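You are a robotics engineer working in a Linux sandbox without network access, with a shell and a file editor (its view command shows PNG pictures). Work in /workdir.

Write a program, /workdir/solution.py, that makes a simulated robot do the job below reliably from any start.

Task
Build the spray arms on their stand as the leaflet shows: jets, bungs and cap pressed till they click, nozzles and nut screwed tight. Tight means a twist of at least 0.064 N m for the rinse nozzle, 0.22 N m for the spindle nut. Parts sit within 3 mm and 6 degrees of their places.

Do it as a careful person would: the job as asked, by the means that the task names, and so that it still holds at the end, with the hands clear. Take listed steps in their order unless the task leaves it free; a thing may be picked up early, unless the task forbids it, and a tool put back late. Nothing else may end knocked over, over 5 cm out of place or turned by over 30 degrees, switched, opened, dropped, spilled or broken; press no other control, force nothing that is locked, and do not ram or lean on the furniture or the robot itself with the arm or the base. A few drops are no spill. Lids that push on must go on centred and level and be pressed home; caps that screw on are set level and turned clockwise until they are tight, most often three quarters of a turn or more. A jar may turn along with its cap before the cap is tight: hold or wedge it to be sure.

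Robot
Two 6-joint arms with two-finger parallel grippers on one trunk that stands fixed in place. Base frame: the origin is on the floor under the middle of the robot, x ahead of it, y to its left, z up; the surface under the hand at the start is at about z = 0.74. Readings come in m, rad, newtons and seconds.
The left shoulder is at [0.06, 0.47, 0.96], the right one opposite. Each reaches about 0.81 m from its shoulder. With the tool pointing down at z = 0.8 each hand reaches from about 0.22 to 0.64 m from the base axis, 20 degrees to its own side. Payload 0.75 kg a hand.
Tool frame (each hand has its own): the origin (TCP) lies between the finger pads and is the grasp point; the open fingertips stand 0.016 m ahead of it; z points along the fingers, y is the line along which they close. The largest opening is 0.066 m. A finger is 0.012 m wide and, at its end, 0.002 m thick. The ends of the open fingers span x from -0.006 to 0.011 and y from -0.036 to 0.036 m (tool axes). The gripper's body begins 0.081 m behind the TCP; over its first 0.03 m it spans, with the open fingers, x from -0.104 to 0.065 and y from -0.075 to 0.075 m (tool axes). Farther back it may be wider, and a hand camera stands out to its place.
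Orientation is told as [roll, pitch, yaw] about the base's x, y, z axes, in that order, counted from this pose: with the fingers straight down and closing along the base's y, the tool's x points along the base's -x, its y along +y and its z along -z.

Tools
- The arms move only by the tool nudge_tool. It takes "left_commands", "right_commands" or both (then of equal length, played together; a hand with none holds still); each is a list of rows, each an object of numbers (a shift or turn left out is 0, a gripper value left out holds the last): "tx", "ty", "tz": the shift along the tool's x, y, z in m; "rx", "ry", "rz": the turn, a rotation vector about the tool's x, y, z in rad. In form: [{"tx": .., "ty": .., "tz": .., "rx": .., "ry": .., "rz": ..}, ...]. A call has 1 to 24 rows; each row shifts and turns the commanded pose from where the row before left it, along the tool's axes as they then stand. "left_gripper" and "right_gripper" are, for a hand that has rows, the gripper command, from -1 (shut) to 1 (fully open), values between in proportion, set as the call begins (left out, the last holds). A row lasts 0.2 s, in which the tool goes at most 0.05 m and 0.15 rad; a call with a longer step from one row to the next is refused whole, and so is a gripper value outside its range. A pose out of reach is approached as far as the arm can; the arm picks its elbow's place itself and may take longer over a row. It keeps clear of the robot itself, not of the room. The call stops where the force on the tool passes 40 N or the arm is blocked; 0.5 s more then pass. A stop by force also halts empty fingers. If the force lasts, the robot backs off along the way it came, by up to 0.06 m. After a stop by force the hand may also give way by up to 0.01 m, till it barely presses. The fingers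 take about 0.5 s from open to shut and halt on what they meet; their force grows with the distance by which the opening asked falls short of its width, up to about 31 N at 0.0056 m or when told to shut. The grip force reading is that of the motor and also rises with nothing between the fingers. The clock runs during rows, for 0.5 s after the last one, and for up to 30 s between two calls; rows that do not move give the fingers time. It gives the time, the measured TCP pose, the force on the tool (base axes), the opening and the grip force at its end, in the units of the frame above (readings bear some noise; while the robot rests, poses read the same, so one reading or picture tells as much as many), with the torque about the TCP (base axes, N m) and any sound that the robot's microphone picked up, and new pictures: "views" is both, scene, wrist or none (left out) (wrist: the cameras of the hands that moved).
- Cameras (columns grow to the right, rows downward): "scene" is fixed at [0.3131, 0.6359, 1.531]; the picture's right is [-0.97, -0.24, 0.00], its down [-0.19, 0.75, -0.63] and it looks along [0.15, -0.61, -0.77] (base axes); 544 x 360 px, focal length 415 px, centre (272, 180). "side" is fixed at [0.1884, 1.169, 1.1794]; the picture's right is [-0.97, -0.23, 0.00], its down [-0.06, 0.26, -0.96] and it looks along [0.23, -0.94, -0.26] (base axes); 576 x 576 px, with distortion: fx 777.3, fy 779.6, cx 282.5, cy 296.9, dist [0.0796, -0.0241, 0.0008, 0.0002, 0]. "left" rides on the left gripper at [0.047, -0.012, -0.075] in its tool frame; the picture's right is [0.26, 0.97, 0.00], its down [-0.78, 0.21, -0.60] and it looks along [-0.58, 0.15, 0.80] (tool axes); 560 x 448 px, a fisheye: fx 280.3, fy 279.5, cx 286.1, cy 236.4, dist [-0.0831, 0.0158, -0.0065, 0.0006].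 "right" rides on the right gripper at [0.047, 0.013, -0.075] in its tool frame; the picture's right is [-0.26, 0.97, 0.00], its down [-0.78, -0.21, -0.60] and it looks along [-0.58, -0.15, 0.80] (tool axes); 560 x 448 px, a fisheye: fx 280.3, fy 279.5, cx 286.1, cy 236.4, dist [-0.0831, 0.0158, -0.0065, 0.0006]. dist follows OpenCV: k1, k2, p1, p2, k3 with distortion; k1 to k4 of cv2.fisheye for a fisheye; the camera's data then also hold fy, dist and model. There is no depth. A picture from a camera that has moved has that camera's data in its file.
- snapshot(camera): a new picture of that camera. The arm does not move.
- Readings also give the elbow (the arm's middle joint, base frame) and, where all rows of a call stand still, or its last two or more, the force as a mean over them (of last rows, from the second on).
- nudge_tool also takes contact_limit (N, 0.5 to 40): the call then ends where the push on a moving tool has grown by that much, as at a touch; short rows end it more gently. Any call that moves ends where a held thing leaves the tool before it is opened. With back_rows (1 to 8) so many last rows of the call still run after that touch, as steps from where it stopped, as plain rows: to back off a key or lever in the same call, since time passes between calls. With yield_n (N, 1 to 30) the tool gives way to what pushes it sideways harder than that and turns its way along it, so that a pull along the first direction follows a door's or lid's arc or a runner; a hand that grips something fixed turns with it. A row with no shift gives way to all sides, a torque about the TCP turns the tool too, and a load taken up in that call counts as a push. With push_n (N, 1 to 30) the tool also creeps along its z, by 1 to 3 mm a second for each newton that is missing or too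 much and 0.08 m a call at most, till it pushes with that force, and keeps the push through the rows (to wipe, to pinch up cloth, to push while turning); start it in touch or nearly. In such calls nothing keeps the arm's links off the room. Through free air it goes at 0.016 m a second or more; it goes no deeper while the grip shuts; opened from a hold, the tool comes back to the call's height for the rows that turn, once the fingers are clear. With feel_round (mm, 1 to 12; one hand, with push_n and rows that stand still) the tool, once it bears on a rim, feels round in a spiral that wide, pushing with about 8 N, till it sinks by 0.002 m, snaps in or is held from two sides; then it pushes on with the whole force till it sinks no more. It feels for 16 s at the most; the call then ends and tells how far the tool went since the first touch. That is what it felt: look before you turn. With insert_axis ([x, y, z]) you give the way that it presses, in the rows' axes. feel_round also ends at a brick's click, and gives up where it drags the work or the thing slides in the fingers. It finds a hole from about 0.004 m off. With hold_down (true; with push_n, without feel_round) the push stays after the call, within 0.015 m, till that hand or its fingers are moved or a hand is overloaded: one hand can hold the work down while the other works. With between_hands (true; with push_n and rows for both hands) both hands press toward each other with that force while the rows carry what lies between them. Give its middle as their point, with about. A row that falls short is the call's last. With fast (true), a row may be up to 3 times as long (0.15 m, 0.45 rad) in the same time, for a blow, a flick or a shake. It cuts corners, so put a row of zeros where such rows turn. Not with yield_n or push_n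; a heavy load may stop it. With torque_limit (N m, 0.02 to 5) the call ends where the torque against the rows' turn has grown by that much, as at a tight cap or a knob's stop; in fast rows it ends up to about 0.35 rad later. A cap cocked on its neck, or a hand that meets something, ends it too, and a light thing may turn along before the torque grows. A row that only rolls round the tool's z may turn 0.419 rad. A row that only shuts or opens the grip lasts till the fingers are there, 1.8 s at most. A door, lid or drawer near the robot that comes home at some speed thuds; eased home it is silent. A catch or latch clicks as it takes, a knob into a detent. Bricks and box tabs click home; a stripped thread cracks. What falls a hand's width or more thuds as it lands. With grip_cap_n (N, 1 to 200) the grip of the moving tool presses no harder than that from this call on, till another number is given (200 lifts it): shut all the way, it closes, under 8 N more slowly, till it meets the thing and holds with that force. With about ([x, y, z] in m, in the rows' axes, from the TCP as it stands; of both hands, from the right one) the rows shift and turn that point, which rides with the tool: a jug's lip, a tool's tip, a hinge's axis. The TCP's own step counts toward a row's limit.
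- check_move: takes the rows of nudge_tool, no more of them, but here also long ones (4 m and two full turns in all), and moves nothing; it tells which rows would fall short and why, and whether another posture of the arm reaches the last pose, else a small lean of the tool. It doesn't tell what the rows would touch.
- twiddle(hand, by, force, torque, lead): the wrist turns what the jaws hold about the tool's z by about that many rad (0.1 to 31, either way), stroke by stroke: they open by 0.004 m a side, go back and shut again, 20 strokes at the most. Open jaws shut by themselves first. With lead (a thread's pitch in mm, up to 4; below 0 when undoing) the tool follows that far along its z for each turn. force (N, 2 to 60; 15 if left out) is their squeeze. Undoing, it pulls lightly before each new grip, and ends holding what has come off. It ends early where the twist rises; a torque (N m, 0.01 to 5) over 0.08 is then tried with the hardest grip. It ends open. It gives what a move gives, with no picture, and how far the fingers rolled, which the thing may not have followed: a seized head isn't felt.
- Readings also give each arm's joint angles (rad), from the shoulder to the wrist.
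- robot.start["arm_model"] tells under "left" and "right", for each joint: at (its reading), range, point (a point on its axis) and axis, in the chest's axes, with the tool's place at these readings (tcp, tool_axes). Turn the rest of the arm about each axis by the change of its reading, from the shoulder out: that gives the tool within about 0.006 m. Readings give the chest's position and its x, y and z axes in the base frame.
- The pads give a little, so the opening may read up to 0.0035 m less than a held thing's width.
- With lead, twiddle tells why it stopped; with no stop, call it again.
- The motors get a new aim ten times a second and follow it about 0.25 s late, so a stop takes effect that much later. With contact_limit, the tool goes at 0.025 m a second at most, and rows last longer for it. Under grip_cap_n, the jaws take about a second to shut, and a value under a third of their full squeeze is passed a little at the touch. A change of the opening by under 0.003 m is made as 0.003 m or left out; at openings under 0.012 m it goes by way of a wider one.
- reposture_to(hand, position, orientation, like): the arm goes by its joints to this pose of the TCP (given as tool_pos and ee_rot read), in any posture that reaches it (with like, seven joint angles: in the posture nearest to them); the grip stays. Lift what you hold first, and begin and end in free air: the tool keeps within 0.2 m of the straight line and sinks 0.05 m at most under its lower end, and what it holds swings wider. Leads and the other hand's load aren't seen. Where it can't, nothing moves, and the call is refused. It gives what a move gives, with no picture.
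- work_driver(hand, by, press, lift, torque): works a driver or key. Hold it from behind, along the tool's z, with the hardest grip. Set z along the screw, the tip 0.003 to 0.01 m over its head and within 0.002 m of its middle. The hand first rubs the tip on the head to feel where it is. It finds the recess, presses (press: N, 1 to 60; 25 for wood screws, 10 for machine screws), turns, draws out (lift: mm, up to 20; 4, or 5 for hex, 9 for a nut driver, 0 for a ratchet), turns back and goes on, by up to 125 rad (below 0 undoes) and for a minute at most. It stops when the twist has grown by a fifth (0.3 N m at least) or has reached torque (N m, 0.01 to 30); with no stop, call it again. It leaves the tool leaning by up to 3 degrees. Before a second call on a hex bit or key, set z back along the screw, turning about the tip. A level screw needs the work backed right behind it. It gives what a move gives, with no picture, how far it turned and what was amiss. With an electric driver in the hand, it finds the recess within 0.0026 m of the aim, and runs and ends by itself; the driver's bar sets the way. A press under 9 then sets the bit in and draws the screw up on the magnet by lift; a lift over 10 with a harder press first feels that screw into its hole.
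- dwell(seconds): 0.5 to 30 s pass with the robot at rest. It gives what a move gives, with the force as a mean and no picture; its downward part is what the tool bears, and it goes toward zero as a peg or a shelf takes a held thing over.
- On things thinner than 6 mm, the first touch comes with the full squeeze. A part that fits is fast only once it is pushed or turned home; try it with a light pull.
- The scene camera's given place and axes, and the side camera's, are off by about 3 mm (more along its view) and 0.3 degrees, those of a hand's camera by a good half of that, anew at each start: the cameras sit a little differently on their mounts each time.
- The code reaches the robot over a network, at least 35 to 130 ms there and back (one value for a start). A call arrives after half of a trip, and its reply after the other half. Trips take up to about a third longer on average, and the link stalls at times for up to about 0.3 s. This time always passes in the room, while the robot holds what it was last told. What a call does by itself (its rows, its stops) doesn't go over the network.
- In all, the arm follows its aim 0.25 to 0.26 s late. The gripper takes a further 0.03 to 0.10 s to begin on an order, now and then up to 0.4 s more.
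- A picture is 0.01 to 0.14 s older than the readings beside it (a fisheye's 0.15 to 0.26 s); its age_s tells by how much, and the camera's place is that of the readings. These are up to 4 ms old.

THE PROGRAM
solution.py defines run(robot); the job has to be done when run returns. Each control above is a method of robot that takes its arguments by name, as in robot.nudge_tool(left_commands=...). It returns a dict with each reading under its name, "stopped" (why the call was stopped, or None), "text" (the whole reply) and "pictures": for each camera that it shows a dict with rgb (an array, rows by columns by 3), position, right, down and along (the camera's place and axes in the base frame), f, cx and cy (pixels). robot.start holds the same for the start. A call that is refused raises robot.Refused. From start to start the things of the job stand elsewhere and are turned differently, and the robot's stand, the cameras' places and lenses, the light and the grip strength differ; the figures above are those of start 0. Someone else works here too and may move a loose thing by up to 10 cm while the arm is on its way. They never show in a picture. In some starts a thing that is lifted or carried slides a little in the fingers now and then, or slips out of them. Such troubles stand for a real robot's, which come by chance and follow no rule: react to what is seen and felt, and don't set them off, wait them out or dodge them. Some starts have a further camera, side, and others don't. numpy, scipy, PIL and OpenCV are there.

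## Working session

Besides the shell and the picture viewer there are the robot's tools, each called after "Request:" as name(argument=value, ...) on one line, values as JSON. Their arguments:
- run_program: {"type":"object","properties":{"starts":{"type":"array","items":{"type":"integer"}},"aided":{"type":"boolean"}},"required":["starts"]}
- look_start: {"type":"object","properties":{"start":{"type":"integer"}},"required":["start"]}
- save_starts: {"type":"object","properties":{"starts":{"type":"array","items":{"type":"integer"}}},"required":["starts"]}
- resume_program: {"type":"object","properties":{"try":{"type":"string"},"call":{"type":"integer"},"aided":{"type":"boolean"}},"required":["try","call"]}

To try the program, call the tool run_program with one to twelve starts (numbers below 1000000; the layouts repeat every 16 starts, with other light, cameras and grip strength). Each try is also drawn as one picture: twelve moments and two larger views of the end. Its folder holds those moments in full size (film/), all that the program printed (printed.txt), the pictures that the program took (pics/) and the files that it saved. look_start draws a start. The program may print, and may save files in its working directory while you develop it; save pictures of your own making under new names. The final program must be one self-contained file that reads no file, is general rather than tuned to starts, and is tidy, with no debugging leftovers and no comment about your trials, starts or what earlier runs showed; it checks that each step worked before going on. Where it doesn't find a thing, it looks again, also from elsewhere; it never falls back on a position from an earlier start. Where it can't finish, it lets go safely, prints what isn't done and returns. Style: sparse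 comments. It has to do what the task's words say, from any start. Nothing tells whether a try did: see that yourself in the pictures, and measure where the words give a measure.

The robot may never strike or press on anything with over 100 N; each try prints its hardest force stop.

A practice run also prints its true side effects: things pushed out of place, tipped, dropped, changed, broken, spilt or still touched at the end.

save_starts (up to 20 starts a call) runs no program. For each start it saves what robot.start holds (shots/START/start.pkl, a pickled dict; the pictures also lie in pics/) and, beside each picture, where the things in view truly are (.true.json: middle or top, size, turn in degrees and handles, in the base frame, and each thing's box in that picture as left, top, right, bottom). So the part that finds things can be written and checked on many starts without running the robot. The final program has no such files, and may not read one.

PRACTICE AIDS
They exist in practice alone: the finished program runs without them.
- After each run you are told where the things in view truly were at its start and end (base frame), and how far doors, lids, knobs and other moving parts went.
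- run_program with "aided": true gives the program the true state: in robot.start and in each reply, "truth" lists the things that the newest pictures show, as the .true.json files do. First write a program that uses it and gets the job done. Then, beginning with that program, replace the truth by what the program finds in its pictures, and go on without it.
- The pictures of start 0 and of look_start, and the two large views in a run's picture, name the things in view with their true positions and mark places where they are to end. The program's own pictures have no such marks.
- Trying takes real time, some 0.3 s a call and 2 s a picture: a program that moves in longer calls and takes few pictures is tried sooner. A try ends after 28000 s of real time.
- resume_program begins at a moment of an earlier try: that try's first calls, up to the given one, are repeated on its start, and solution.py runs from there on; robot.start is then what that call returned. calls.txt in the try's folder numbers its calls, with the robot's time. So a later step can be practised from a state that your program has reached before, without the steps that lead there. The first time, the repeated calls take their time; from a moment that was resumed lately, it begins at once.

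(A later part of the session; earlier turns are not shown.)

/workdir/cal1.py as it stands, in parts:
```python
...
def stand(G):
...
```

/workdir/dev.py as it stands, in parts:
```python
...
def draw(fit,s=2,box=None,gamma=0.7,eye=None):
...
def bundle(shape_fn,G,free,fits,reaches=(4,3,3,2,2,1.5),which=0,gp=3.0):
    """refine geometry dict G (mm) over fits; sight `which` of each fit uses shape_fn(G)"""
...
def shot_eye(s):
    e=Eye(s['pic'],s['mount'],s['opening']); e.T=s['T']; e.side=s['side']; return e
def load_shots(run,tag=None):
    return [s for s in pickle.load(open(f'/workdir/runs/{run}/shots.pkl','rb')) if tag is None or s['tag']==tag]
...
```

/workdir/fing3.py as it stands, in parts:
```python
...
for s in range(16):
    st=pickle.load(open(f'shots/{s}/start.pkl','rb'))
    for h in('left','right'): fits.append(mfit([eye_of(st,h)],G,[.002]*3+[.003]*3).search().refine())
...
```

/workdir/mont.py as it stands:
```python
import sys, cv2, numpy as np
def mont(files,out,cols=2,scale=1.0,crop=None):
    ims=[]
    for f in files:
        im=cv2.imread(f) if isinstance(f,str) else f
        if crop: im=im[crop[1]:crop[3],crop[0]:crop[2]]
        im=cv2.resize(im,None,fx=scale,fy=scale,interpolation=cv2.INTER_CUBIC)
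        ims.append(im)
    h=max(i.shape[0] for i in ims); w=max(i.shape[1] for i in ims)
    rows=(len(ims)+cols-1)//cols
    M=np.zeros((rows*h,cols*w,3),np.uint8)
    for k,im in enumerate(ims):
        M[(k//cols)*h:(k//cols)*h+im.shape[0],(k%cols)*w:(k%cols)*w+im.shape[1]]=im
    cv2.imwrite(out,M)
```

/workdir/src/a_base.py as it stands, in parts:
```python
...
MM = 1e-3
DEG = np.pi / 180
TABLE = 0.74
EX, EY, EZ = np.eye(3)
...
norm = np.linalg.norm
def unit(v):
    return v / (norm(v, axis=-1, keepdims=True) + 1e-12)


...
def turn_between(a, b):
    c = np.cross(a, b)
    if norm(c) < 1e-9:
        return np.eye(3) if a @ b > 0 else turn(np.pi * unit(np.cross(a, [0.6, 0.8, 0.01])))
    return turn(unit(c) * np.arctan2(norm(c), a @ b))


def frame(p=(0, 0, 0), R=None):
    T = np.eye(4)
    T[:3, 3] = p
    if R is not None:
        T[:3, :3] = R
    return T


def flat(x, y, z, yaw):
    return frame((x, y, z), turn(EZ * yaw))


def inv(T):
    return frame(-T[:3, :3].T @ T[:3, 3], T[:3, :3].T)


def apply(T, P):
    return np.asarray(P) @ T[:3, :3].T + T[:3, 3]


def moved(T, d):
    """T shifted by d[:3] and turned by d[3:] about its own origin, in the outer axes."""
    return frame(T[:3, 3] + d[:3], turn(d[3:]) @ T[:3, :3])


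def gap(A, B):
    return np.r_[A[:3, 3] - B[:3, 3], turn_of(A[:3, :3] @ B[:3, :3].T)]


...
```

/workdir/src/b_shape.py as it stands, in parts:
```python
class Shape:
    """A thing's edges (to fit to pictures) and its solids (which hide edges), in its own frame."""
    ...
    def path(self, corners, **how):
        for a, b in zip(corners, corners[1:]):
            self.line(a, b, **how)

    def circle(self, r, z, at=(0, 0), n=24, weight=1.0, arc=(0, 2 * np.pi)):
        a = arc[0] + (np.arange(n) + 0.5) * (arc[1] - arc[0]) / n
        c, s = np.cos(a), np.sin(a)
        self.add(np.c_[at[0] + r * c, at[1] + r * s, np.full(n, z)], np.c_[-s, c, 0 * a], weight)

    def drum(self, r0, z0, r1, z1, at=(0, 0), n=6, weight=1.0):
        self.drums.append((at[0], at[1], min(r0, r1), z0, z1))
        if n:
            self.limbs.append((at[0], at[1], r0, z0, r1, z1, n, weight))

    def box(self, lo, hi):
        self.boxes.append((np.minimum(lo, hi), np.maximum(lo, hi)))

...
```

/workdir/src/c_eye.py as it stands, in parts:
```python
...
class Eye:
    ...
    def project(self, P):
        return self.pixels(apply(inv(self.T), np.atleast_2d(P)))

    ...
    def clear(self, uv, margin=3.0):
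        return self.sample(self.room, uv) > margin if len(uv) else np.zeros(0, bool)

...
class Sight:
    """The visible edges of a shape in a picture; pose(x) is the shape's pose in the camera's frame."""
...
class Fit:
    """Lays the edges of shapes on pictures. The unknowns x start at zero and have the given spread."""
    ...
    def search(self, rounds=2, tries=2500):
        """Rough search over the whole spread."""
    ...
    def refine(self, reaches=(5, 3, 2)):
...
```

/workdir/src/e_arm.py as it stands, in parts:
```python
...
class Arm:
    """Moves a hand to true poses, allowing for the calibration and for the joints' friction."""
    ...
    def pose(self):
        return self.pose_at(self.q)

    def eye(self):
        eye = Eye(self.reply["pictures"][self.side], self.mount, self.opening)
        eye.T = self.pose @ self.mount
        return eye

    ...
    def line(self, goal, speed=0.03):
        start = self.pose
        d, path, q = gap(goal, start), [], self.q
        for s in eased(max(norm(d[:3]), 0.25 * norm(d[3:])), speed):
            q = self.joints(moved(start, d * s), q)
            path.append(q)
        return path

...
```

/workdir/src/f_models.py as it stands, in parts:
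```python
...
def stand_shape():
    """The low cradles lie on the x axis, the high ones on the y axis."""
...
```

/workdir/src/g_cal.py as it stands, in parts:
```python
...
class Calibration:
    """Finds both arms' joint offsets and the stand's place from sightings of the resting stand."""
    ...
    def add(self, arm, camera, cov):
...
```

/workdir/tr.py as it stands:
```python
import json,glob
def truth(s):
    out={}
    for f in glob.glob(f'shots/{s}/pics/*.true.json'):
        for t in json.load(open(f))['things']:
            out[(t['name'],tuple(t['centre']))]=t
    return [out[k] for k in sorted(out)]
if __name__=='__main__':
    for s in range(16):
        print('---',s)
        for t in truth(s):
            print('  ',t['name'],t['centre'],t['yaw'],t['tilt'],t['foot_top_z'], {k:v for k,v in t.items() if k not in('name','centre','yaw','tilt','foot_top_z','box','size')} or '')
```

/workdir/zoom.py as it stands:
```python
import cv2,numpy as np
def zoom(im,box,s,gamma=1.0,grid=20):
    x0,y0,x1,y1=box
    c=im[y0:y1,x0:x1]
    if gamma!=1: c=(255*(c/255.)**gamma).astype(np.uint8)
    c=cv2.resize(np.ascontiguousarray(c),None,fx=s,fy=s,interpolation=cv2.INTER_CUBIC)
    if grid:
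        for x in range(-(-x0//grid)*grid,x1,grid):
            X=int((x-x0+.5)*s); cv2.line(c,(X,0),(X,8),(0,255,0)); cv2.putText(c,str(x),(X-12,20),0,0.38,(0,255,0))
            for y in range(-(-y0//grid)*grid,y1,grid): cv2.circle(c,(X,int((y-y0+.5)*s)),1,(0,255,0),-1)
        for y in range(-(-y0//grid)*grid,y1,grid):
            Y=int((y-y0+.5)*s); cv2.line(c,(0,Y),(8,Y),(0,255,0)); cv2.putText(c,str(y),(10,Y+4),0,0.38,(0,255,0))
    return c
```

View /workdir/v/a.png

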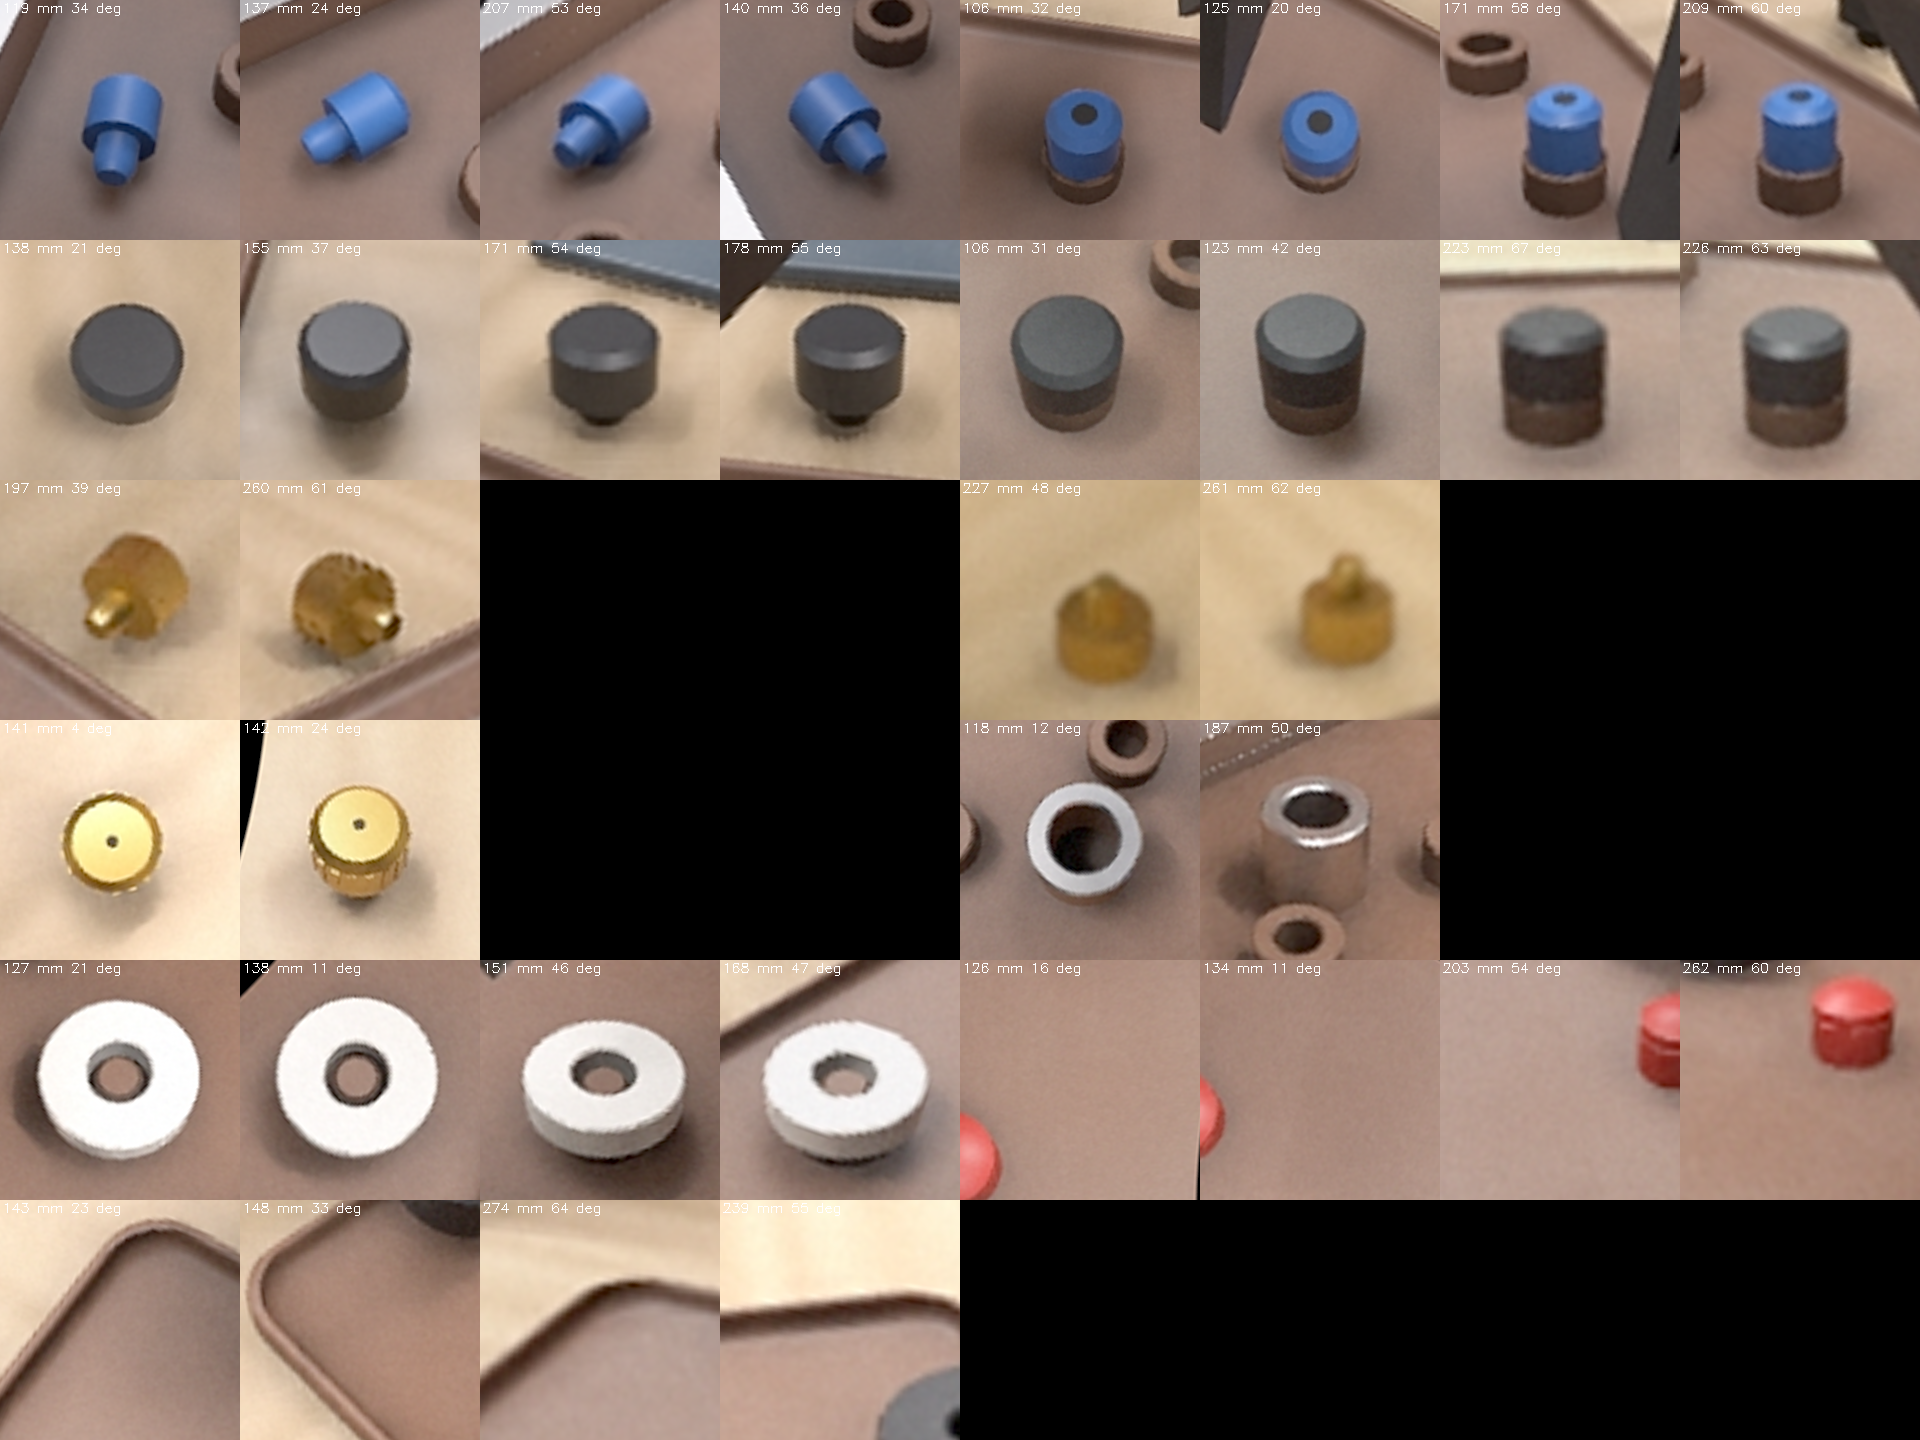

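```bash
cd /workdir && cat >> dev.py <<'E'
def ortho(eyes,z,x0,x1,y0,y1,res=0.0004,grid=0.02):
    xs=np.arange(x0,x1,res); ys=np.arange(y1,y0,-res); W=np.stack([*np.meshgrid(xs,ys),np.full((len(ys),len(xs)),z)],2).reshape(-1,3)
    best=np.full(len(W),-1.); out=np.zeros((len(W),3),np.float32)
    for e in eyes:
        uv=e.project(W).reshape(len(ys),len(xs),2).astype(np.float32); d=e.T[:3,3]-W
        sc=(d[:,2]/norm(d,axis=1))*(cv2.remap(e.room,uv[...,0],uv[...,1],cv2.INTER_LINEAR).ravel()>4)*(apply(inv(e.T),W)[:,2]>0)
        c=cv2.remap(e.rgb,uv[...,0],uv[...,1],cv2.INTER_CUBIC).reshape(-1,3); m=sc>best; out[m]=c[m]; best[m]=sc[m]
    im=(255*(np.clip(out,0,255)/255)**.7).astype(np.uint8).reshape(len(ys),len(xs),3)[:,:,::-1].copy()
    if grid:
        for x in np.arange(np.ceil(x0/grid)*grid,x1,grid):
            cv2.putText(im,'%d'%round(x*1e3),(int((x-x0)/res)-12,10),0,.35,(0,255,0))
            for y in np.arange(np.ceil(y0/grid)*grid,y1,grid):
                cv2.circle(im,(int((x-x0)/res),int((y1-y)/res)),1,(0,255,0),-1); cv2.putText(im,'%d'%round(y*1e3),(0,int((y1-y)/res)+4),0,.35,(0,255,0))
    return im
E
python3 -c "
from dev import *
E=[shot_eye(x) for x in load_shots('007_start13','tray')]
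E0=[shot_eye(x) for x in load_shots('007_start0','tray')]
mont([ortho(E[:16],.753,.25,.63,.07,.37),ortho(E[16:],.753,.25,.63,-.49,-.19),ortho(E0[:16],.762,.25,.63,.07,.37),ortho(E0[16:],.758,.25,.63,-.49,-.19)],'v/a.png',2)"
```

```text
(no output)
```

View /workdir/v/a.png

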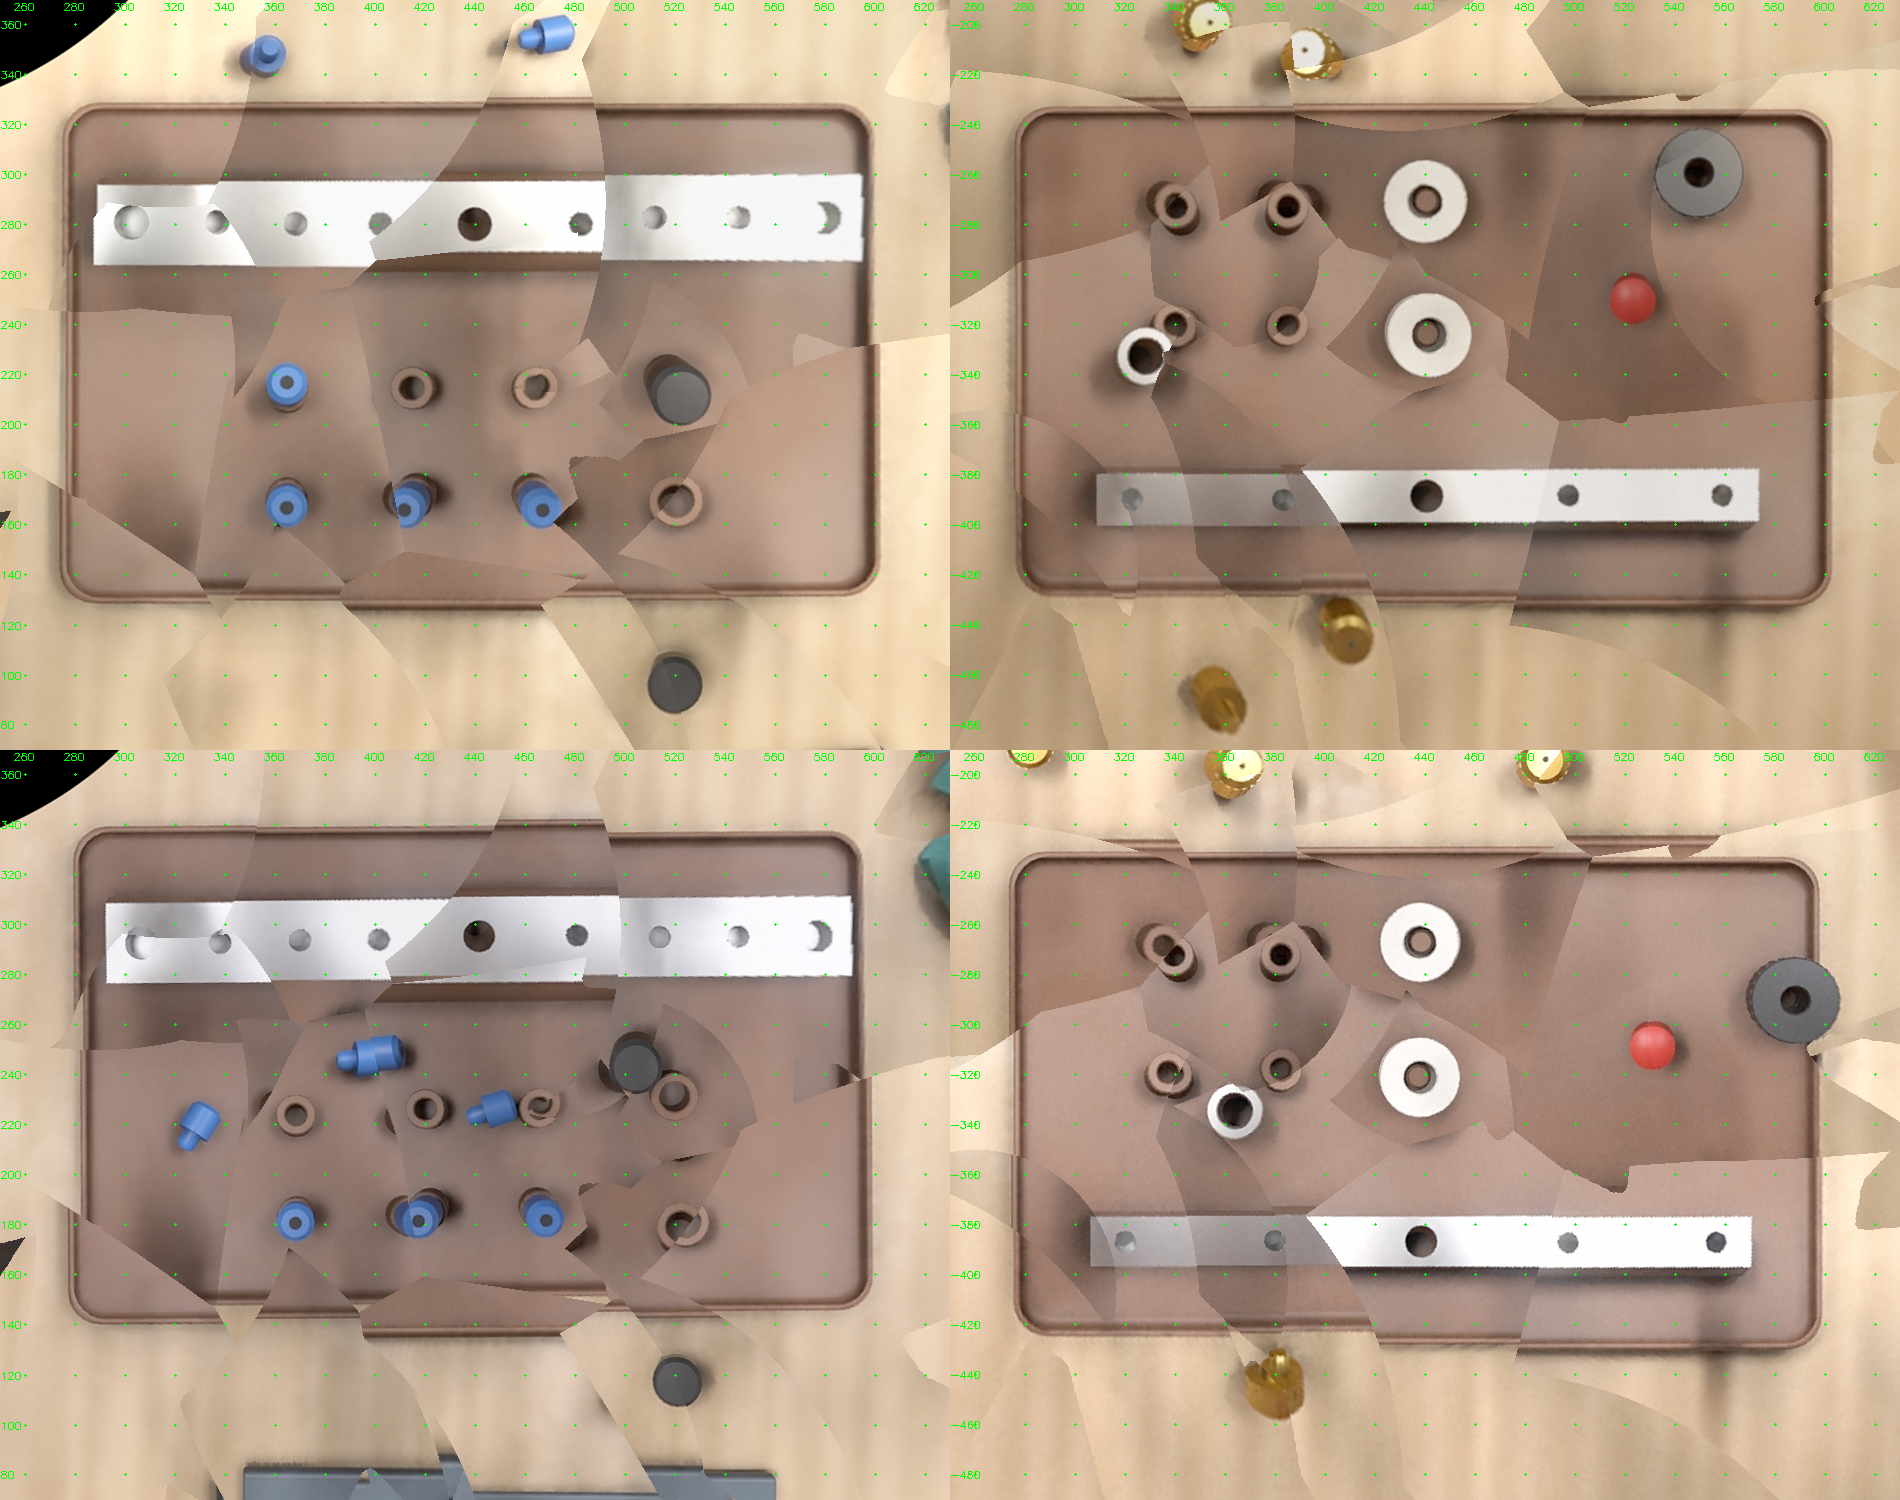

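```bash
cd /workdir && cat > geo.py <<'E'
from dev import *
from tr import truth
E={s:[shot_eye(x) for x in load_shots(f'007_start{s}','tray')] for s in (0,9,13)}
OFF={0:(-.002,.002,0),9:(.0075,-.0085,0),13:(.001,-.0015,0)}
def lathe(profile,marks=()):
    s=Shape(); p=np.array(profile)*MM
    for (r0,z0),(r1,z1) in zip(p,p[1:]):
        if z1-z0>1e-6: s.drum(r0,z0,r1,z1,n=6 if z1-z0>2.5*MM else 0)
    for r,z in list(p)+[np.array(m)*MM for m in marks]: s.circle(r,z,n=28)
    return s
def plug(G): return lathe([(G['tip'],0),(G['stem'],G['tz']),(G['stem'],G['sz']),(G['r'],G['sz']),(G['r'],G['cz']),(G['top'],G['h'])],[(G['o'],G['h'])] if 'o' in G else [])
def tube(G): return lathe([(G['r'],0),(G['r'],G['cz']),(G['top'],G['h'])],[(G['o'],G['h'])])
def cap(G): return lathe([(G['r0'],0),(G['r0'],G['sz']),(G['r'],G['sz']),(G['r'],G['cz']),(G['top'],G['h'])])
def bar(G):
    g={k:v*MM for k,v in G.items()}; s=Shape(); l,w,h=g['l'],g['w'],g['h']; s.box((-l,-w,0),(l,w,h))
    for z,wt in((h,1),(0,.3)):
        for k in(-1,1): s.line((-l,k*w,z),(l,k*w,z),l/30,wt); s.line((k*l,-w,z),(k*l,w,z),w/4,wt)
    s.circle(g['rc'],h,n=16)
    for i in range(4):
        if 'x%d'%i in g:
            for k in(-1,1): s.circle(g['r3' if i==3 else 'r0'],h,(k*g['x%d'%i],0),n=16)
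    return s
def views(s,P,far=.2):
    return [e for e in E[s] if e.side==('left' if P[1]>0 else 'right') and e.clear(e.project(P),12)[0] and norm(e.T[:3,3]-P)<far]
def fits_of(fn,G,items,far=.2,rot=(.01,.01,.01),share=.4):
    out=[]
    for s,c,axis,h in items:
        c=np.array(c)+OFF[s]; R=turn_between(EZ,unit(np.array(axis,float))); T=frame(c,R); B=frame(-EZ*h*MM/2); sh=fn(G); es=views(s,c,far)
        if not es: continue
        lying=abs(axis[2])<.5
        f=Fit([Sight(e,sh,lambda x,e=e:inv(e.T)@moved(T,x)@B) for e in es],[.003,.003,.001,.01,.01,.1 if lying else .01]).search().refine((5,4,3)); T=moved(T,f.x)
        for e in es:
            g=Fit([Sight(e,sh,lambda x,e=e,T=T:inv(e.T)@moved(T,x)@B)],[.001]*3+list(rot)).refine((5,3,2))
            if g.share>share: out.append(g)
    return out
if __name__=='__main__':
    up=(0,0,1); ims=[]
    def go(name,fn,G,items,fixed,**k):
        F=fits_of(fn,G,items,**k); print(name,len(F)); G=bundle(fn,G,[k for k in G if k not in fixed],F,(3,3,2,2,2,1.5),gp=.5)
        F.sort(key=lambda f:-f.count); ims.extend(draw(f,310) for f in (F[0],F[len(F)//3],F[2*len(F)//3]))
    go('jet',plug,dict(tip=3,stem=4.1,tz=3.5,sz=9,r=7.5,cz=19.5,top=6,h=21,o=2.5),[(0,(.4,.249,.7515),(1,.15,0),21),(0,(.333,.218,.7515),(.55,.83,0),21),(0,(.45,.223,.7515),(1,.3,0),21),(0,(.471,.179,.756),up,21),(0,(.371,.179,.756),up,21),(13,(.365,.215,.756),up,21),(13,(.415,.17,.756),up,21),(13,(.471,.356,.7475),(1,.2,0),21),(13,(.358,.349,.7505),(0,0,-1),21)],['h'])
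    go('bung',plug,dict(tip=4.5,stem=5.9,tz=3.5,sz=9,r=11,cz=19.5,top=9.5,h=21),[(0,(.524,.112,.7505),up,21),(0,(.508,.24,.7545),up,21),(13,(.519,.098,.7505),up,21),(9,(.527,.193,.7545),up,21)],['h'],far=.24)
    go('noz',plug,dict(tip=2.5,stem=3.5,tz=3,sz=9,r=9.5,cz=19.5,top=8,h=21,o=1.2),[(0,(.284,-.188,.7505),up,21),(0,(.385,-.449,.7495),(0,-1,0),21),(13,(.36,-.473,.7505),(0,0,-1),21),(13,(.395,-.21,.7505),up,21),(9,(.395,-.161,.7505),up,21),(9,(.401,-.421,.7505),(0,0,-1),21),(0,(.365,-.2,.7505),up,21),(0,(.49,-.198,.7505),up,21)],['h'],far=.24)
    go('ring',tube,dict(r=16,cz=7.5,top=15.5,h=8,o=6.5),[(0,(.44,-.268,.755),up,8),(0,(.44,-.322,.755),up,8),(13,(.44,-.268,.755),up,8),(9,(.435,-.221,.755),up,8)],['h'])
    go('spacer',tube,dict(r=11,cz=19.5,top=10.5,h=20,o=6.8),[(0,(.366,-.335,.754),up,20),(13,(.327,-.332,.754),up,20),(9,(.504,-.165,.75),up,20)],['h'],share=.3)
    go('nut',tube,dict(r=17,cz=11,top=16,h=12,o=5.5),[(13,(.549,-.258,.75),up,12)],[],far=.26)
    go('cap',cap,dict(r0=8.3,sz=9,r=9,cz=13.5,top=6,h=15.5),[(13,(.523,-.309,.752),up,16),(0,(.533,-.311,.752),up,16)],[],far=.26,share=.3)
    mont(ims,'v/a.png',6)
    for name,G,items in(('wide',dict(l=150,w=16,h=18,rc=6.5,x0=40,x1=72,x2=104,x3=136,r0=4.5,r3=6.3),[(0,(.446,.291,.753),up,18),(13,(.44,.282,.753),up,18),(9,(.44,.332,.753),up,18)]),('narrow',dict(l=132,w=10,h=14,rc=6.5,x0=58,x1=118,r0=4),[(0,(.44,-.387,.751),up,14),(13,(.44,-.387,.751),up,14),(9,(.434,-.34,.751),up,14)])):
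        F=fits_of(bar,G,items,far=.25); print(name,len(F)); bundle(bar,G,[k for k in G if k not in('l','h')],F,(3,3,2,2,1.5),gp=.5)
E
python3 geo.py | grep -v '^sd'
```

```text
jet 52
median |r| 0.18060447979572253 inl 0.8822051433638782
{'tip': 2.83, 'stem': 4.15, 'tz': 2.39, 'sz': 7.95, 'r': 7.44, 'cz': 18.92, 'top': 5.54, 'h': 21.0, 'o': 2.39}
bung 28
median |r| 0.14726151827138736 inl 0.9344262295081968
{'tip': 4.68, 'stem': 5.31, 'tz': 0.64, 'sz': 7.93, 'r': 10.88, 'cz': 18.93, 'top': 8.98, 'h': 21.0}
noz 28
median |r| 0.22628856551130982 inl 0.9279199764636658
{'tip': 2.62, 'stem': 4.3, 'tz': 4.01, 'sz': 8.03, 'r': 9.45, 'cz': 19.06, 'top': 7.54, 'h': 21.0, 'o': 0.96}
ring 25
median |r| 0.15644282447018568 inl 0.9645198611646741
{'r': 15.93, 'cz': 8.02, 'top': 15.98, 'h': 8.0, 'o': 6.41}
spacer 14
median |r| 0.23852407974539286 inl 0.9005905511811023
{'r': 10.59, 'cz': 19.98, 'top': 10.59, 'h': 20.0, 'o': 6.78}
nut 7
median |r| 0.3190663548646256 inl 0.9052333804809052
{'r': 17.2, 'cz': 11.31, 'top': 16.3, 'h': 11.85, 'o': 5.51}
cap 23
median |r| 0.19497886555744798 inl 0.8048870788596816
{'r0': 8.79, 'sz': 8.38, 'r': 8.96, 'cz': 12.46, 'top': 7.55, 'h': 13.93}
wide 19
median |r| 0.11940608239340934 inl 0.9909265878471267
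{'l': 150.0, 'w': 16.18, 'h': 18.0, 'rc': 6.26, 'x0': 40.1, 'x1': 72.16, 'x2': 104.25, 'x3': 136.31, 'r0': 4.32, 'r3': 6.06}
narrow 23
median |r| 0.16985221030617545 inl 0.9382388419782871
{'l': 132.0, 'w': 10.11, 'h': 14.0, 'rc': 6.23, 'x0': 57.93, 'x1': 117.86, 'r0': 4.06}
```

View /workdir/v/a.png

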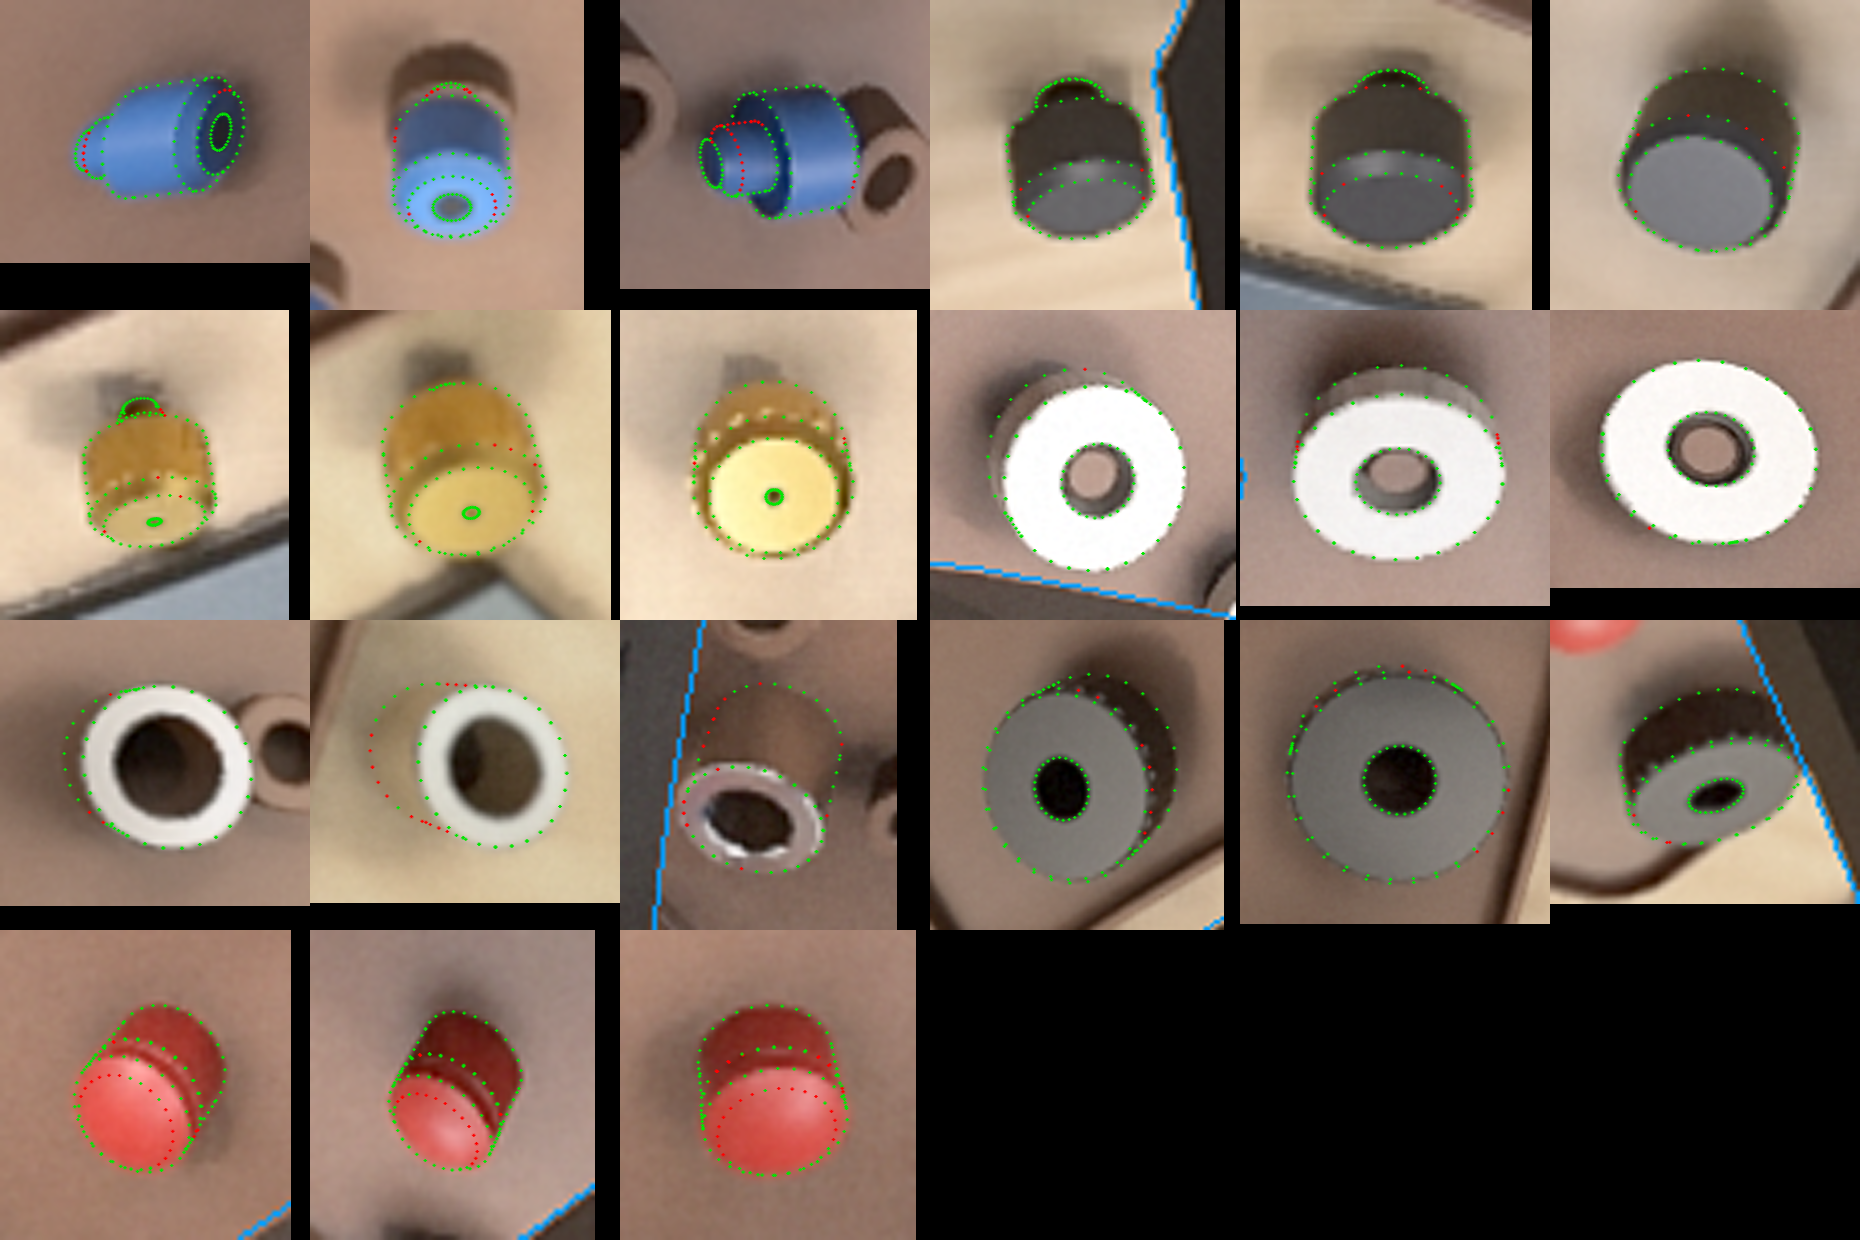

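```bash
cd /workdir
cat >> src/f_models.py <<'E'
def lathe(profile, marks=(), faint=()):
    """A round thing from its outline (radius, height in mm) and further circles that show on it."""
    s = Shape()
    outline = np.array(profile) * MM
    for (r0, z0), (r1, z1) in zip(outline, outline[1:]):
        if z1 > z0:
            s.drum(r0, z0, r1, z1, n=int((z1 - z0) / (1.8 * MM)))
    for k, (r, z) in enumerate(list(profile) + list(marks)):
        s.circle(r * MM, z * MM, n=int(np.clip(3 * r, 10, 32)), weight=0.25 if k in faint else 1.0)
    return s


def bar(length, width, height, holes):
    s = Shape()
    x, y, h = length / 2 * MM, width / 2 * MM, height * MM
    corners = np.array([(x, y, 0), (-x, y, 0), (-x, -y, 0), (x, -y, 0), (x, y, 0)])
    s.box(corners[2], corners[0] + EZ * h)
    s.path(corners + EZ * h, step=5 * MM)
    s.path(corners, step=5 * MM, weight=0.3)
    s.circle(6.3 * MM, h, n=16)
    for at, r in holes:
        for end in (-1, 1):
            s.circle(r * MM, h, (end * at * MM, 0), n=14)
    return s


class Kind:
    """A kind of part. Its frame lies in the middle of its underside; hold is the height at which it is gripped."""

    def __init__(self, name, width, height, hold, shape, stem=0, length=0):
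        self.name, self.shape = name, shape
        self.width, self.height, self.hold, self.stem, self.length = (v * MM for v in (width, height, hold, stem, length))


JET = Kind("jet", 15, 21, 15.5, lathe([(2.8, 0), (4.1, 2.4), (4.1, 8), (7.45, 8), (7.45, 19), (5.5, 21)],
                                      [(2.4, 21)], [1]), 8)
BUNG = Kind("bung", 22, 21, 15.5, lathe([(4.5, 0), (5.8, 2.4), (5.8, 8), (10.9, 8), (10.9, 19), (9, 21)], (), [1]), 8)
NOZZLE = Kind("nozzle", 19, 21, 15.5, lathe([(2.6, 0), (3.9, 2.4), (3.9, 8), (9.45, 8), (9.45, 19), (7.5, 21)],
                                            [(1, 21)], [1]), 8)
RING = Kind("ring", 32, 8, 5, lathe([(16, 0), (16, 8)], [(6.4, 8)]))
SPACER = Kind("spacer", 21.5, 20, 12, lathe([(10.6, 0), (10.6, 20)], [(6.8, 20)], [0]))
NUT = Kind("nut", 35, 12, 7.5, lathe([(17.3, 0), (17.3, 11.3), (16.3, 12)], [(5.5, 12)], [1]))
CAP = Kind("cap", 18, 16, 8, lathe([(8.8, 0), (8.8, 8.4), (9, 12.4), (7, 14.4), (3, 15.8)], (), [3, 4]))
WIDE = Kind("wide arm", 32, 18, 11, bar(300, 32.3, 18, [(40, 4.3), (72, 4.3), (104, 4.3), (136, 6.1)]), length=300)
NARROW = Kind("narrow arm", 20, 14, 9, bar(264, 20.2, 14, [(58, 4.1), (118, 4.1)]), length=264)
E
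cat > cal6.py <<'E'
from dev import *
from tr import truth
from scipy.optimize import least_squares
class R: pass
for s in (0,9,13):
    R.start=pickle.load(open(f'shots/{s}/start.pkl','rb')); arms=[Arm(R,h) for h in('left','right')]
    t=[t for t in truth(s) if 'stand' in t['name']][0]; S0=flat(*t['centre'][:2],TABLE,t['yaw']*DEG)
    S={0:flat(.45798,-.04169,TABLE,-90.32*DEG),9:flat(.5005,-.01546,TABLE,8.41*DEG),13:flat(.51528,-.05954,TABLE,-82.91*DEG)}[s]
    obs=[]; sh=stand_shape(); cal=Calibration(arms,S0)
    for x in load_shots(f'007_start{s}'):
        e=shot_eye(x); a=arms[x['side']=='right']; a.mount=x['mount']
        f=Fit([Sight(e,sh,lambda x:inv(moved(e.T,x))@S)],[.005]*3+[.02]*3).search().refine()
        if f.share>.7 and f.count>150:
            obs.append((a,x['q'],inv(S)@moved(e.T,f.x),np.linalg.cholesky(np.linalg.inv(f.cov+Calibration.NOISE)).T,x['tag']))
            a.q=x['q']; cal.add(a,cal.stand@obs[-1][2],f.cov)
    pickle.dump([(a.offsets,a.trim,a.mount) for a in arms],open(f'calib{s}.pkl','wb'))
    print(s,len(obs),'stand',cal.x[24:]*[1e3,1e3,57.3],t['centre'],t['yaw'])
    def err(th):
        out=[]; Sx=moved(S0,np.r_[th[-3:-1],0,0,0,th[-1]])
        for a,q,C,W,tag in obs:
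            p=th[20*arms.index(a):][:20]; ch=a.chain; u,f_=ch.upper,ch.fore; ch.upper+=p[18]; ch.fore+=p[19]
            T=ch.pose(q+p[:6]); ch.upper,ch.fore=u,f_
            B=moved(frame(ch.shoulder),p[12:18])@frame(-ch.shoulder)
            out.append(gap(Sx@C,B@T@moved(np.eye(4),p[6:12])@a.mount))
        return np.array(out)
    z=1e-7
    for name,ex in(('plain',[z]*8),('basez',[z,z,.005]+[z]*5),('basexyz',[.005]*3+[z]*5),('tilt',[z]*3+[.01,.01,z,z,z]),('links',[z]*6+[.005]*2),('all',[.005]*3+[.01,.01,z]+[.005]*2)):
        sp=np.r_[(Calibration.ARM+ex)*2,.05,.05,.1]
        r=least_squares(lambda u:np.r_[np.concatenate([o[3]@e for o,e in zip(obs,err(u*sp))]),u],np.zeros(43),max_nfev=8); th=r.x*sp
        print('  %-8s cost %.1f'%(name,r.cost),(err(th).std(0)*1e3).round(2),(th[-3:]*1e3).round(1),(th[12:20]*1e3).round(1),(th[32:40]*1e3).round(1))
E
python3 cal6.py
```

```text
0 27 stand [457.591 -42.004 -90.335] [0.46, -0.044, 0.801] -90.0
  plain    cost 53.6 [0.46 0.85 0.88 3.4  2.11 1.77] [-2.4  2.  -5.8] [-0. -0. -0.  0. -0.  0. -0.  0.] [ 0.  0. -0.  0.  0.  0. -0.  0.]
  basez    cost 45.3 [0.51 0.77 0.91 3.46 2.19 1.58] [-2.6  2.1 -5.5] [-0.  -0.  -2.4  0.  -0.  -0.   0.   0. ] [-0.   0.  -3.6  0.   0.   0.   0.   0. ]
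  basexyz  cost 42.2 [0.42 0.71 0.95 3.45 2.05 1.52] [-2.5  2.4 -5.1] [-0.2 -1.4 -3.1  0.  -0.   0.  -0.  -0. ] [ 0.2  1.4 -4.   0.   0.  -0.  -0.  -0. ]
  tilt     cost 46.7 [0.49 0.91 0.87 3.14 1.91 1.46] [-2.4  2.  -6.1] [-0.  -0.  -0.   5.4 -2.1  0.  -0.   0. ] [ 0.   0.  -0.  -0.9  3.3 -0.  -0.   0. ]
  links    cost 48.3 [0.5  0.81 0.94 3.44 2.12 1.64] [-2.6  2.4 -5.4] [-0.  -0.  -0.   0.  -0.  -0.  -1.   0.3] [ 0.   0.  -0.   0.   0.   0.  -1.6  1.1]
  all      cost 32.7 [0.43 0.69 0.92 3.09 1.83 1.15] [-3.1  3.3 -4.5] [-0.1 -2.3 -3.3  7.4 -1.  -0.  -0.8 -0.9] [ 0.1  2.3 -4.4 -1.5  3.7  0.   0.2 -0.3]
9 28 stand [501.233 -17.686   8.169] [0.493, -0.007, 0.801] 9.0
  plain    cost 95.8 [1.08 1.14 0.78 2.84 1.8  3.66] [  8.3 -10.8 -14.5] [ 0.  0. -0. -0.  0. -0. -0. -0.] [ 0. -0. -0. -0. -0. -0. -0.  0.]
  basez    cost 88.0 [1.04 1.02 0.78 2.85 1.81 3.6 ] [  8.  -10.5 -14.5] [ 0.   0.  -3.7 -0.   0.  -0.  -0.  -0. ] [ 0.  -0.  -1.8 -0.  -0.  -0.   0.   0. ]
  basexyz  cost 86.0 [0.98 1.03 0.76 2.85 1.88 3.61] [  7.8 -10.5 -14.8] [ 0.1  1.2 -3.3 -0.   0.  -0.  -0.  -0. ] [-0.2 -1.1 -1.4 -0.  -0.   0.   0.   0. ]
  tilt     cost 82.2 [1.03 1.05 0.66 2.41 1.82 3.57] [  8.1 -10.9 -14.1] [ 0.   0.  -0.   1.4  7.7  0.  -0.  -0. ] [-0.  -0.  -0.  -8.5  1.9 -0.  -0.   0. ]
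  links    cost 86.5 [1.02 0.95 0.78 2.79 1.91 3.65] [  7.4  -8.  -11.4] [-0.   0.  -0.  -0.   0.  -0.  -2.6 -1. ] [ 0.  -0.  -0.  -0.  -0.  -0.   0.4  0.6]
  all      cost 66.7 [0.91 0.81 0.64 2.31 1.84 3.46] [  7.5  -8.1 -11.4] [ 0.3  0.5 -3.6  2.5  9.5  0.  -1.  -1.6] [-0.4 -0.4 -4.4 -7.1  0.5  0.   2.5  0.1]
13 29 stand [514.661 -59.539 -82.914] [0.514, -0.058, 0.801] -83.0
  plain    cost 80.2 [0.83 1.02 0.96 2.61 2.8  2.05] [ 0.6 -1.6  1.5] [ 0.  0. -0.  0. -0.  0. -0. -0.] [-0. -0. -0. -0. -0.  0. -0. -0.]
  basez    cost 69.6 [0.72 1.01 1.02 2.66 2.86 1.87] [ 0.1 -1.6  1.5] [ 0.   0.  -3.2  0.  -0.   0.  -0.  -0. ] [-0.  -0.  -3.7 -0.  -0.  -0.   0.  -0. ]
  basexyz  cost 62.4 [0.62 1.04 0.98 2.62 3.02 1.89] [-0.3 -2.8 -1.4] [ 1.6  2.1 -2.5  0.  -0.   0.  -0.  -0. ] [-1.6 -2.1 -3.1 -0.  -0.  -0.   0.  -0. ]
  tilt     cost 64.1 [0.73 1.07 0.84 2.38 2.59 1.79] [ 0.8 -1.8  0.6] [ -0.    0.   -0.    0.3 -10.1  -0.   -0.   -0. ] [-0.  -0.  -0.  -3.4  1.8 -0.  -0.   0. ]
  links    cost 69.1 [0.8  0.91 0.97 2.63 2.86 1.98] [-1.   0.5  3.6] [-0.   0.  -0.   0.  -0.  -0.  -2.4 -1.1] [-0.  -0.  -0.  -0.  -0.  -0.  -1.4  0.2]
  all      cost 47.9 [0.59 1.02 0.83 2.27 2.71 1.55] [-0.1 -2.3 -1.3] [ 1.6  1.5 -3.2 -0.  -9.6 -0.  -0.  -0.6] [-1.6 -1.4 -4.9 -1.8  0.3  0.   1.3 -0.4]
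```

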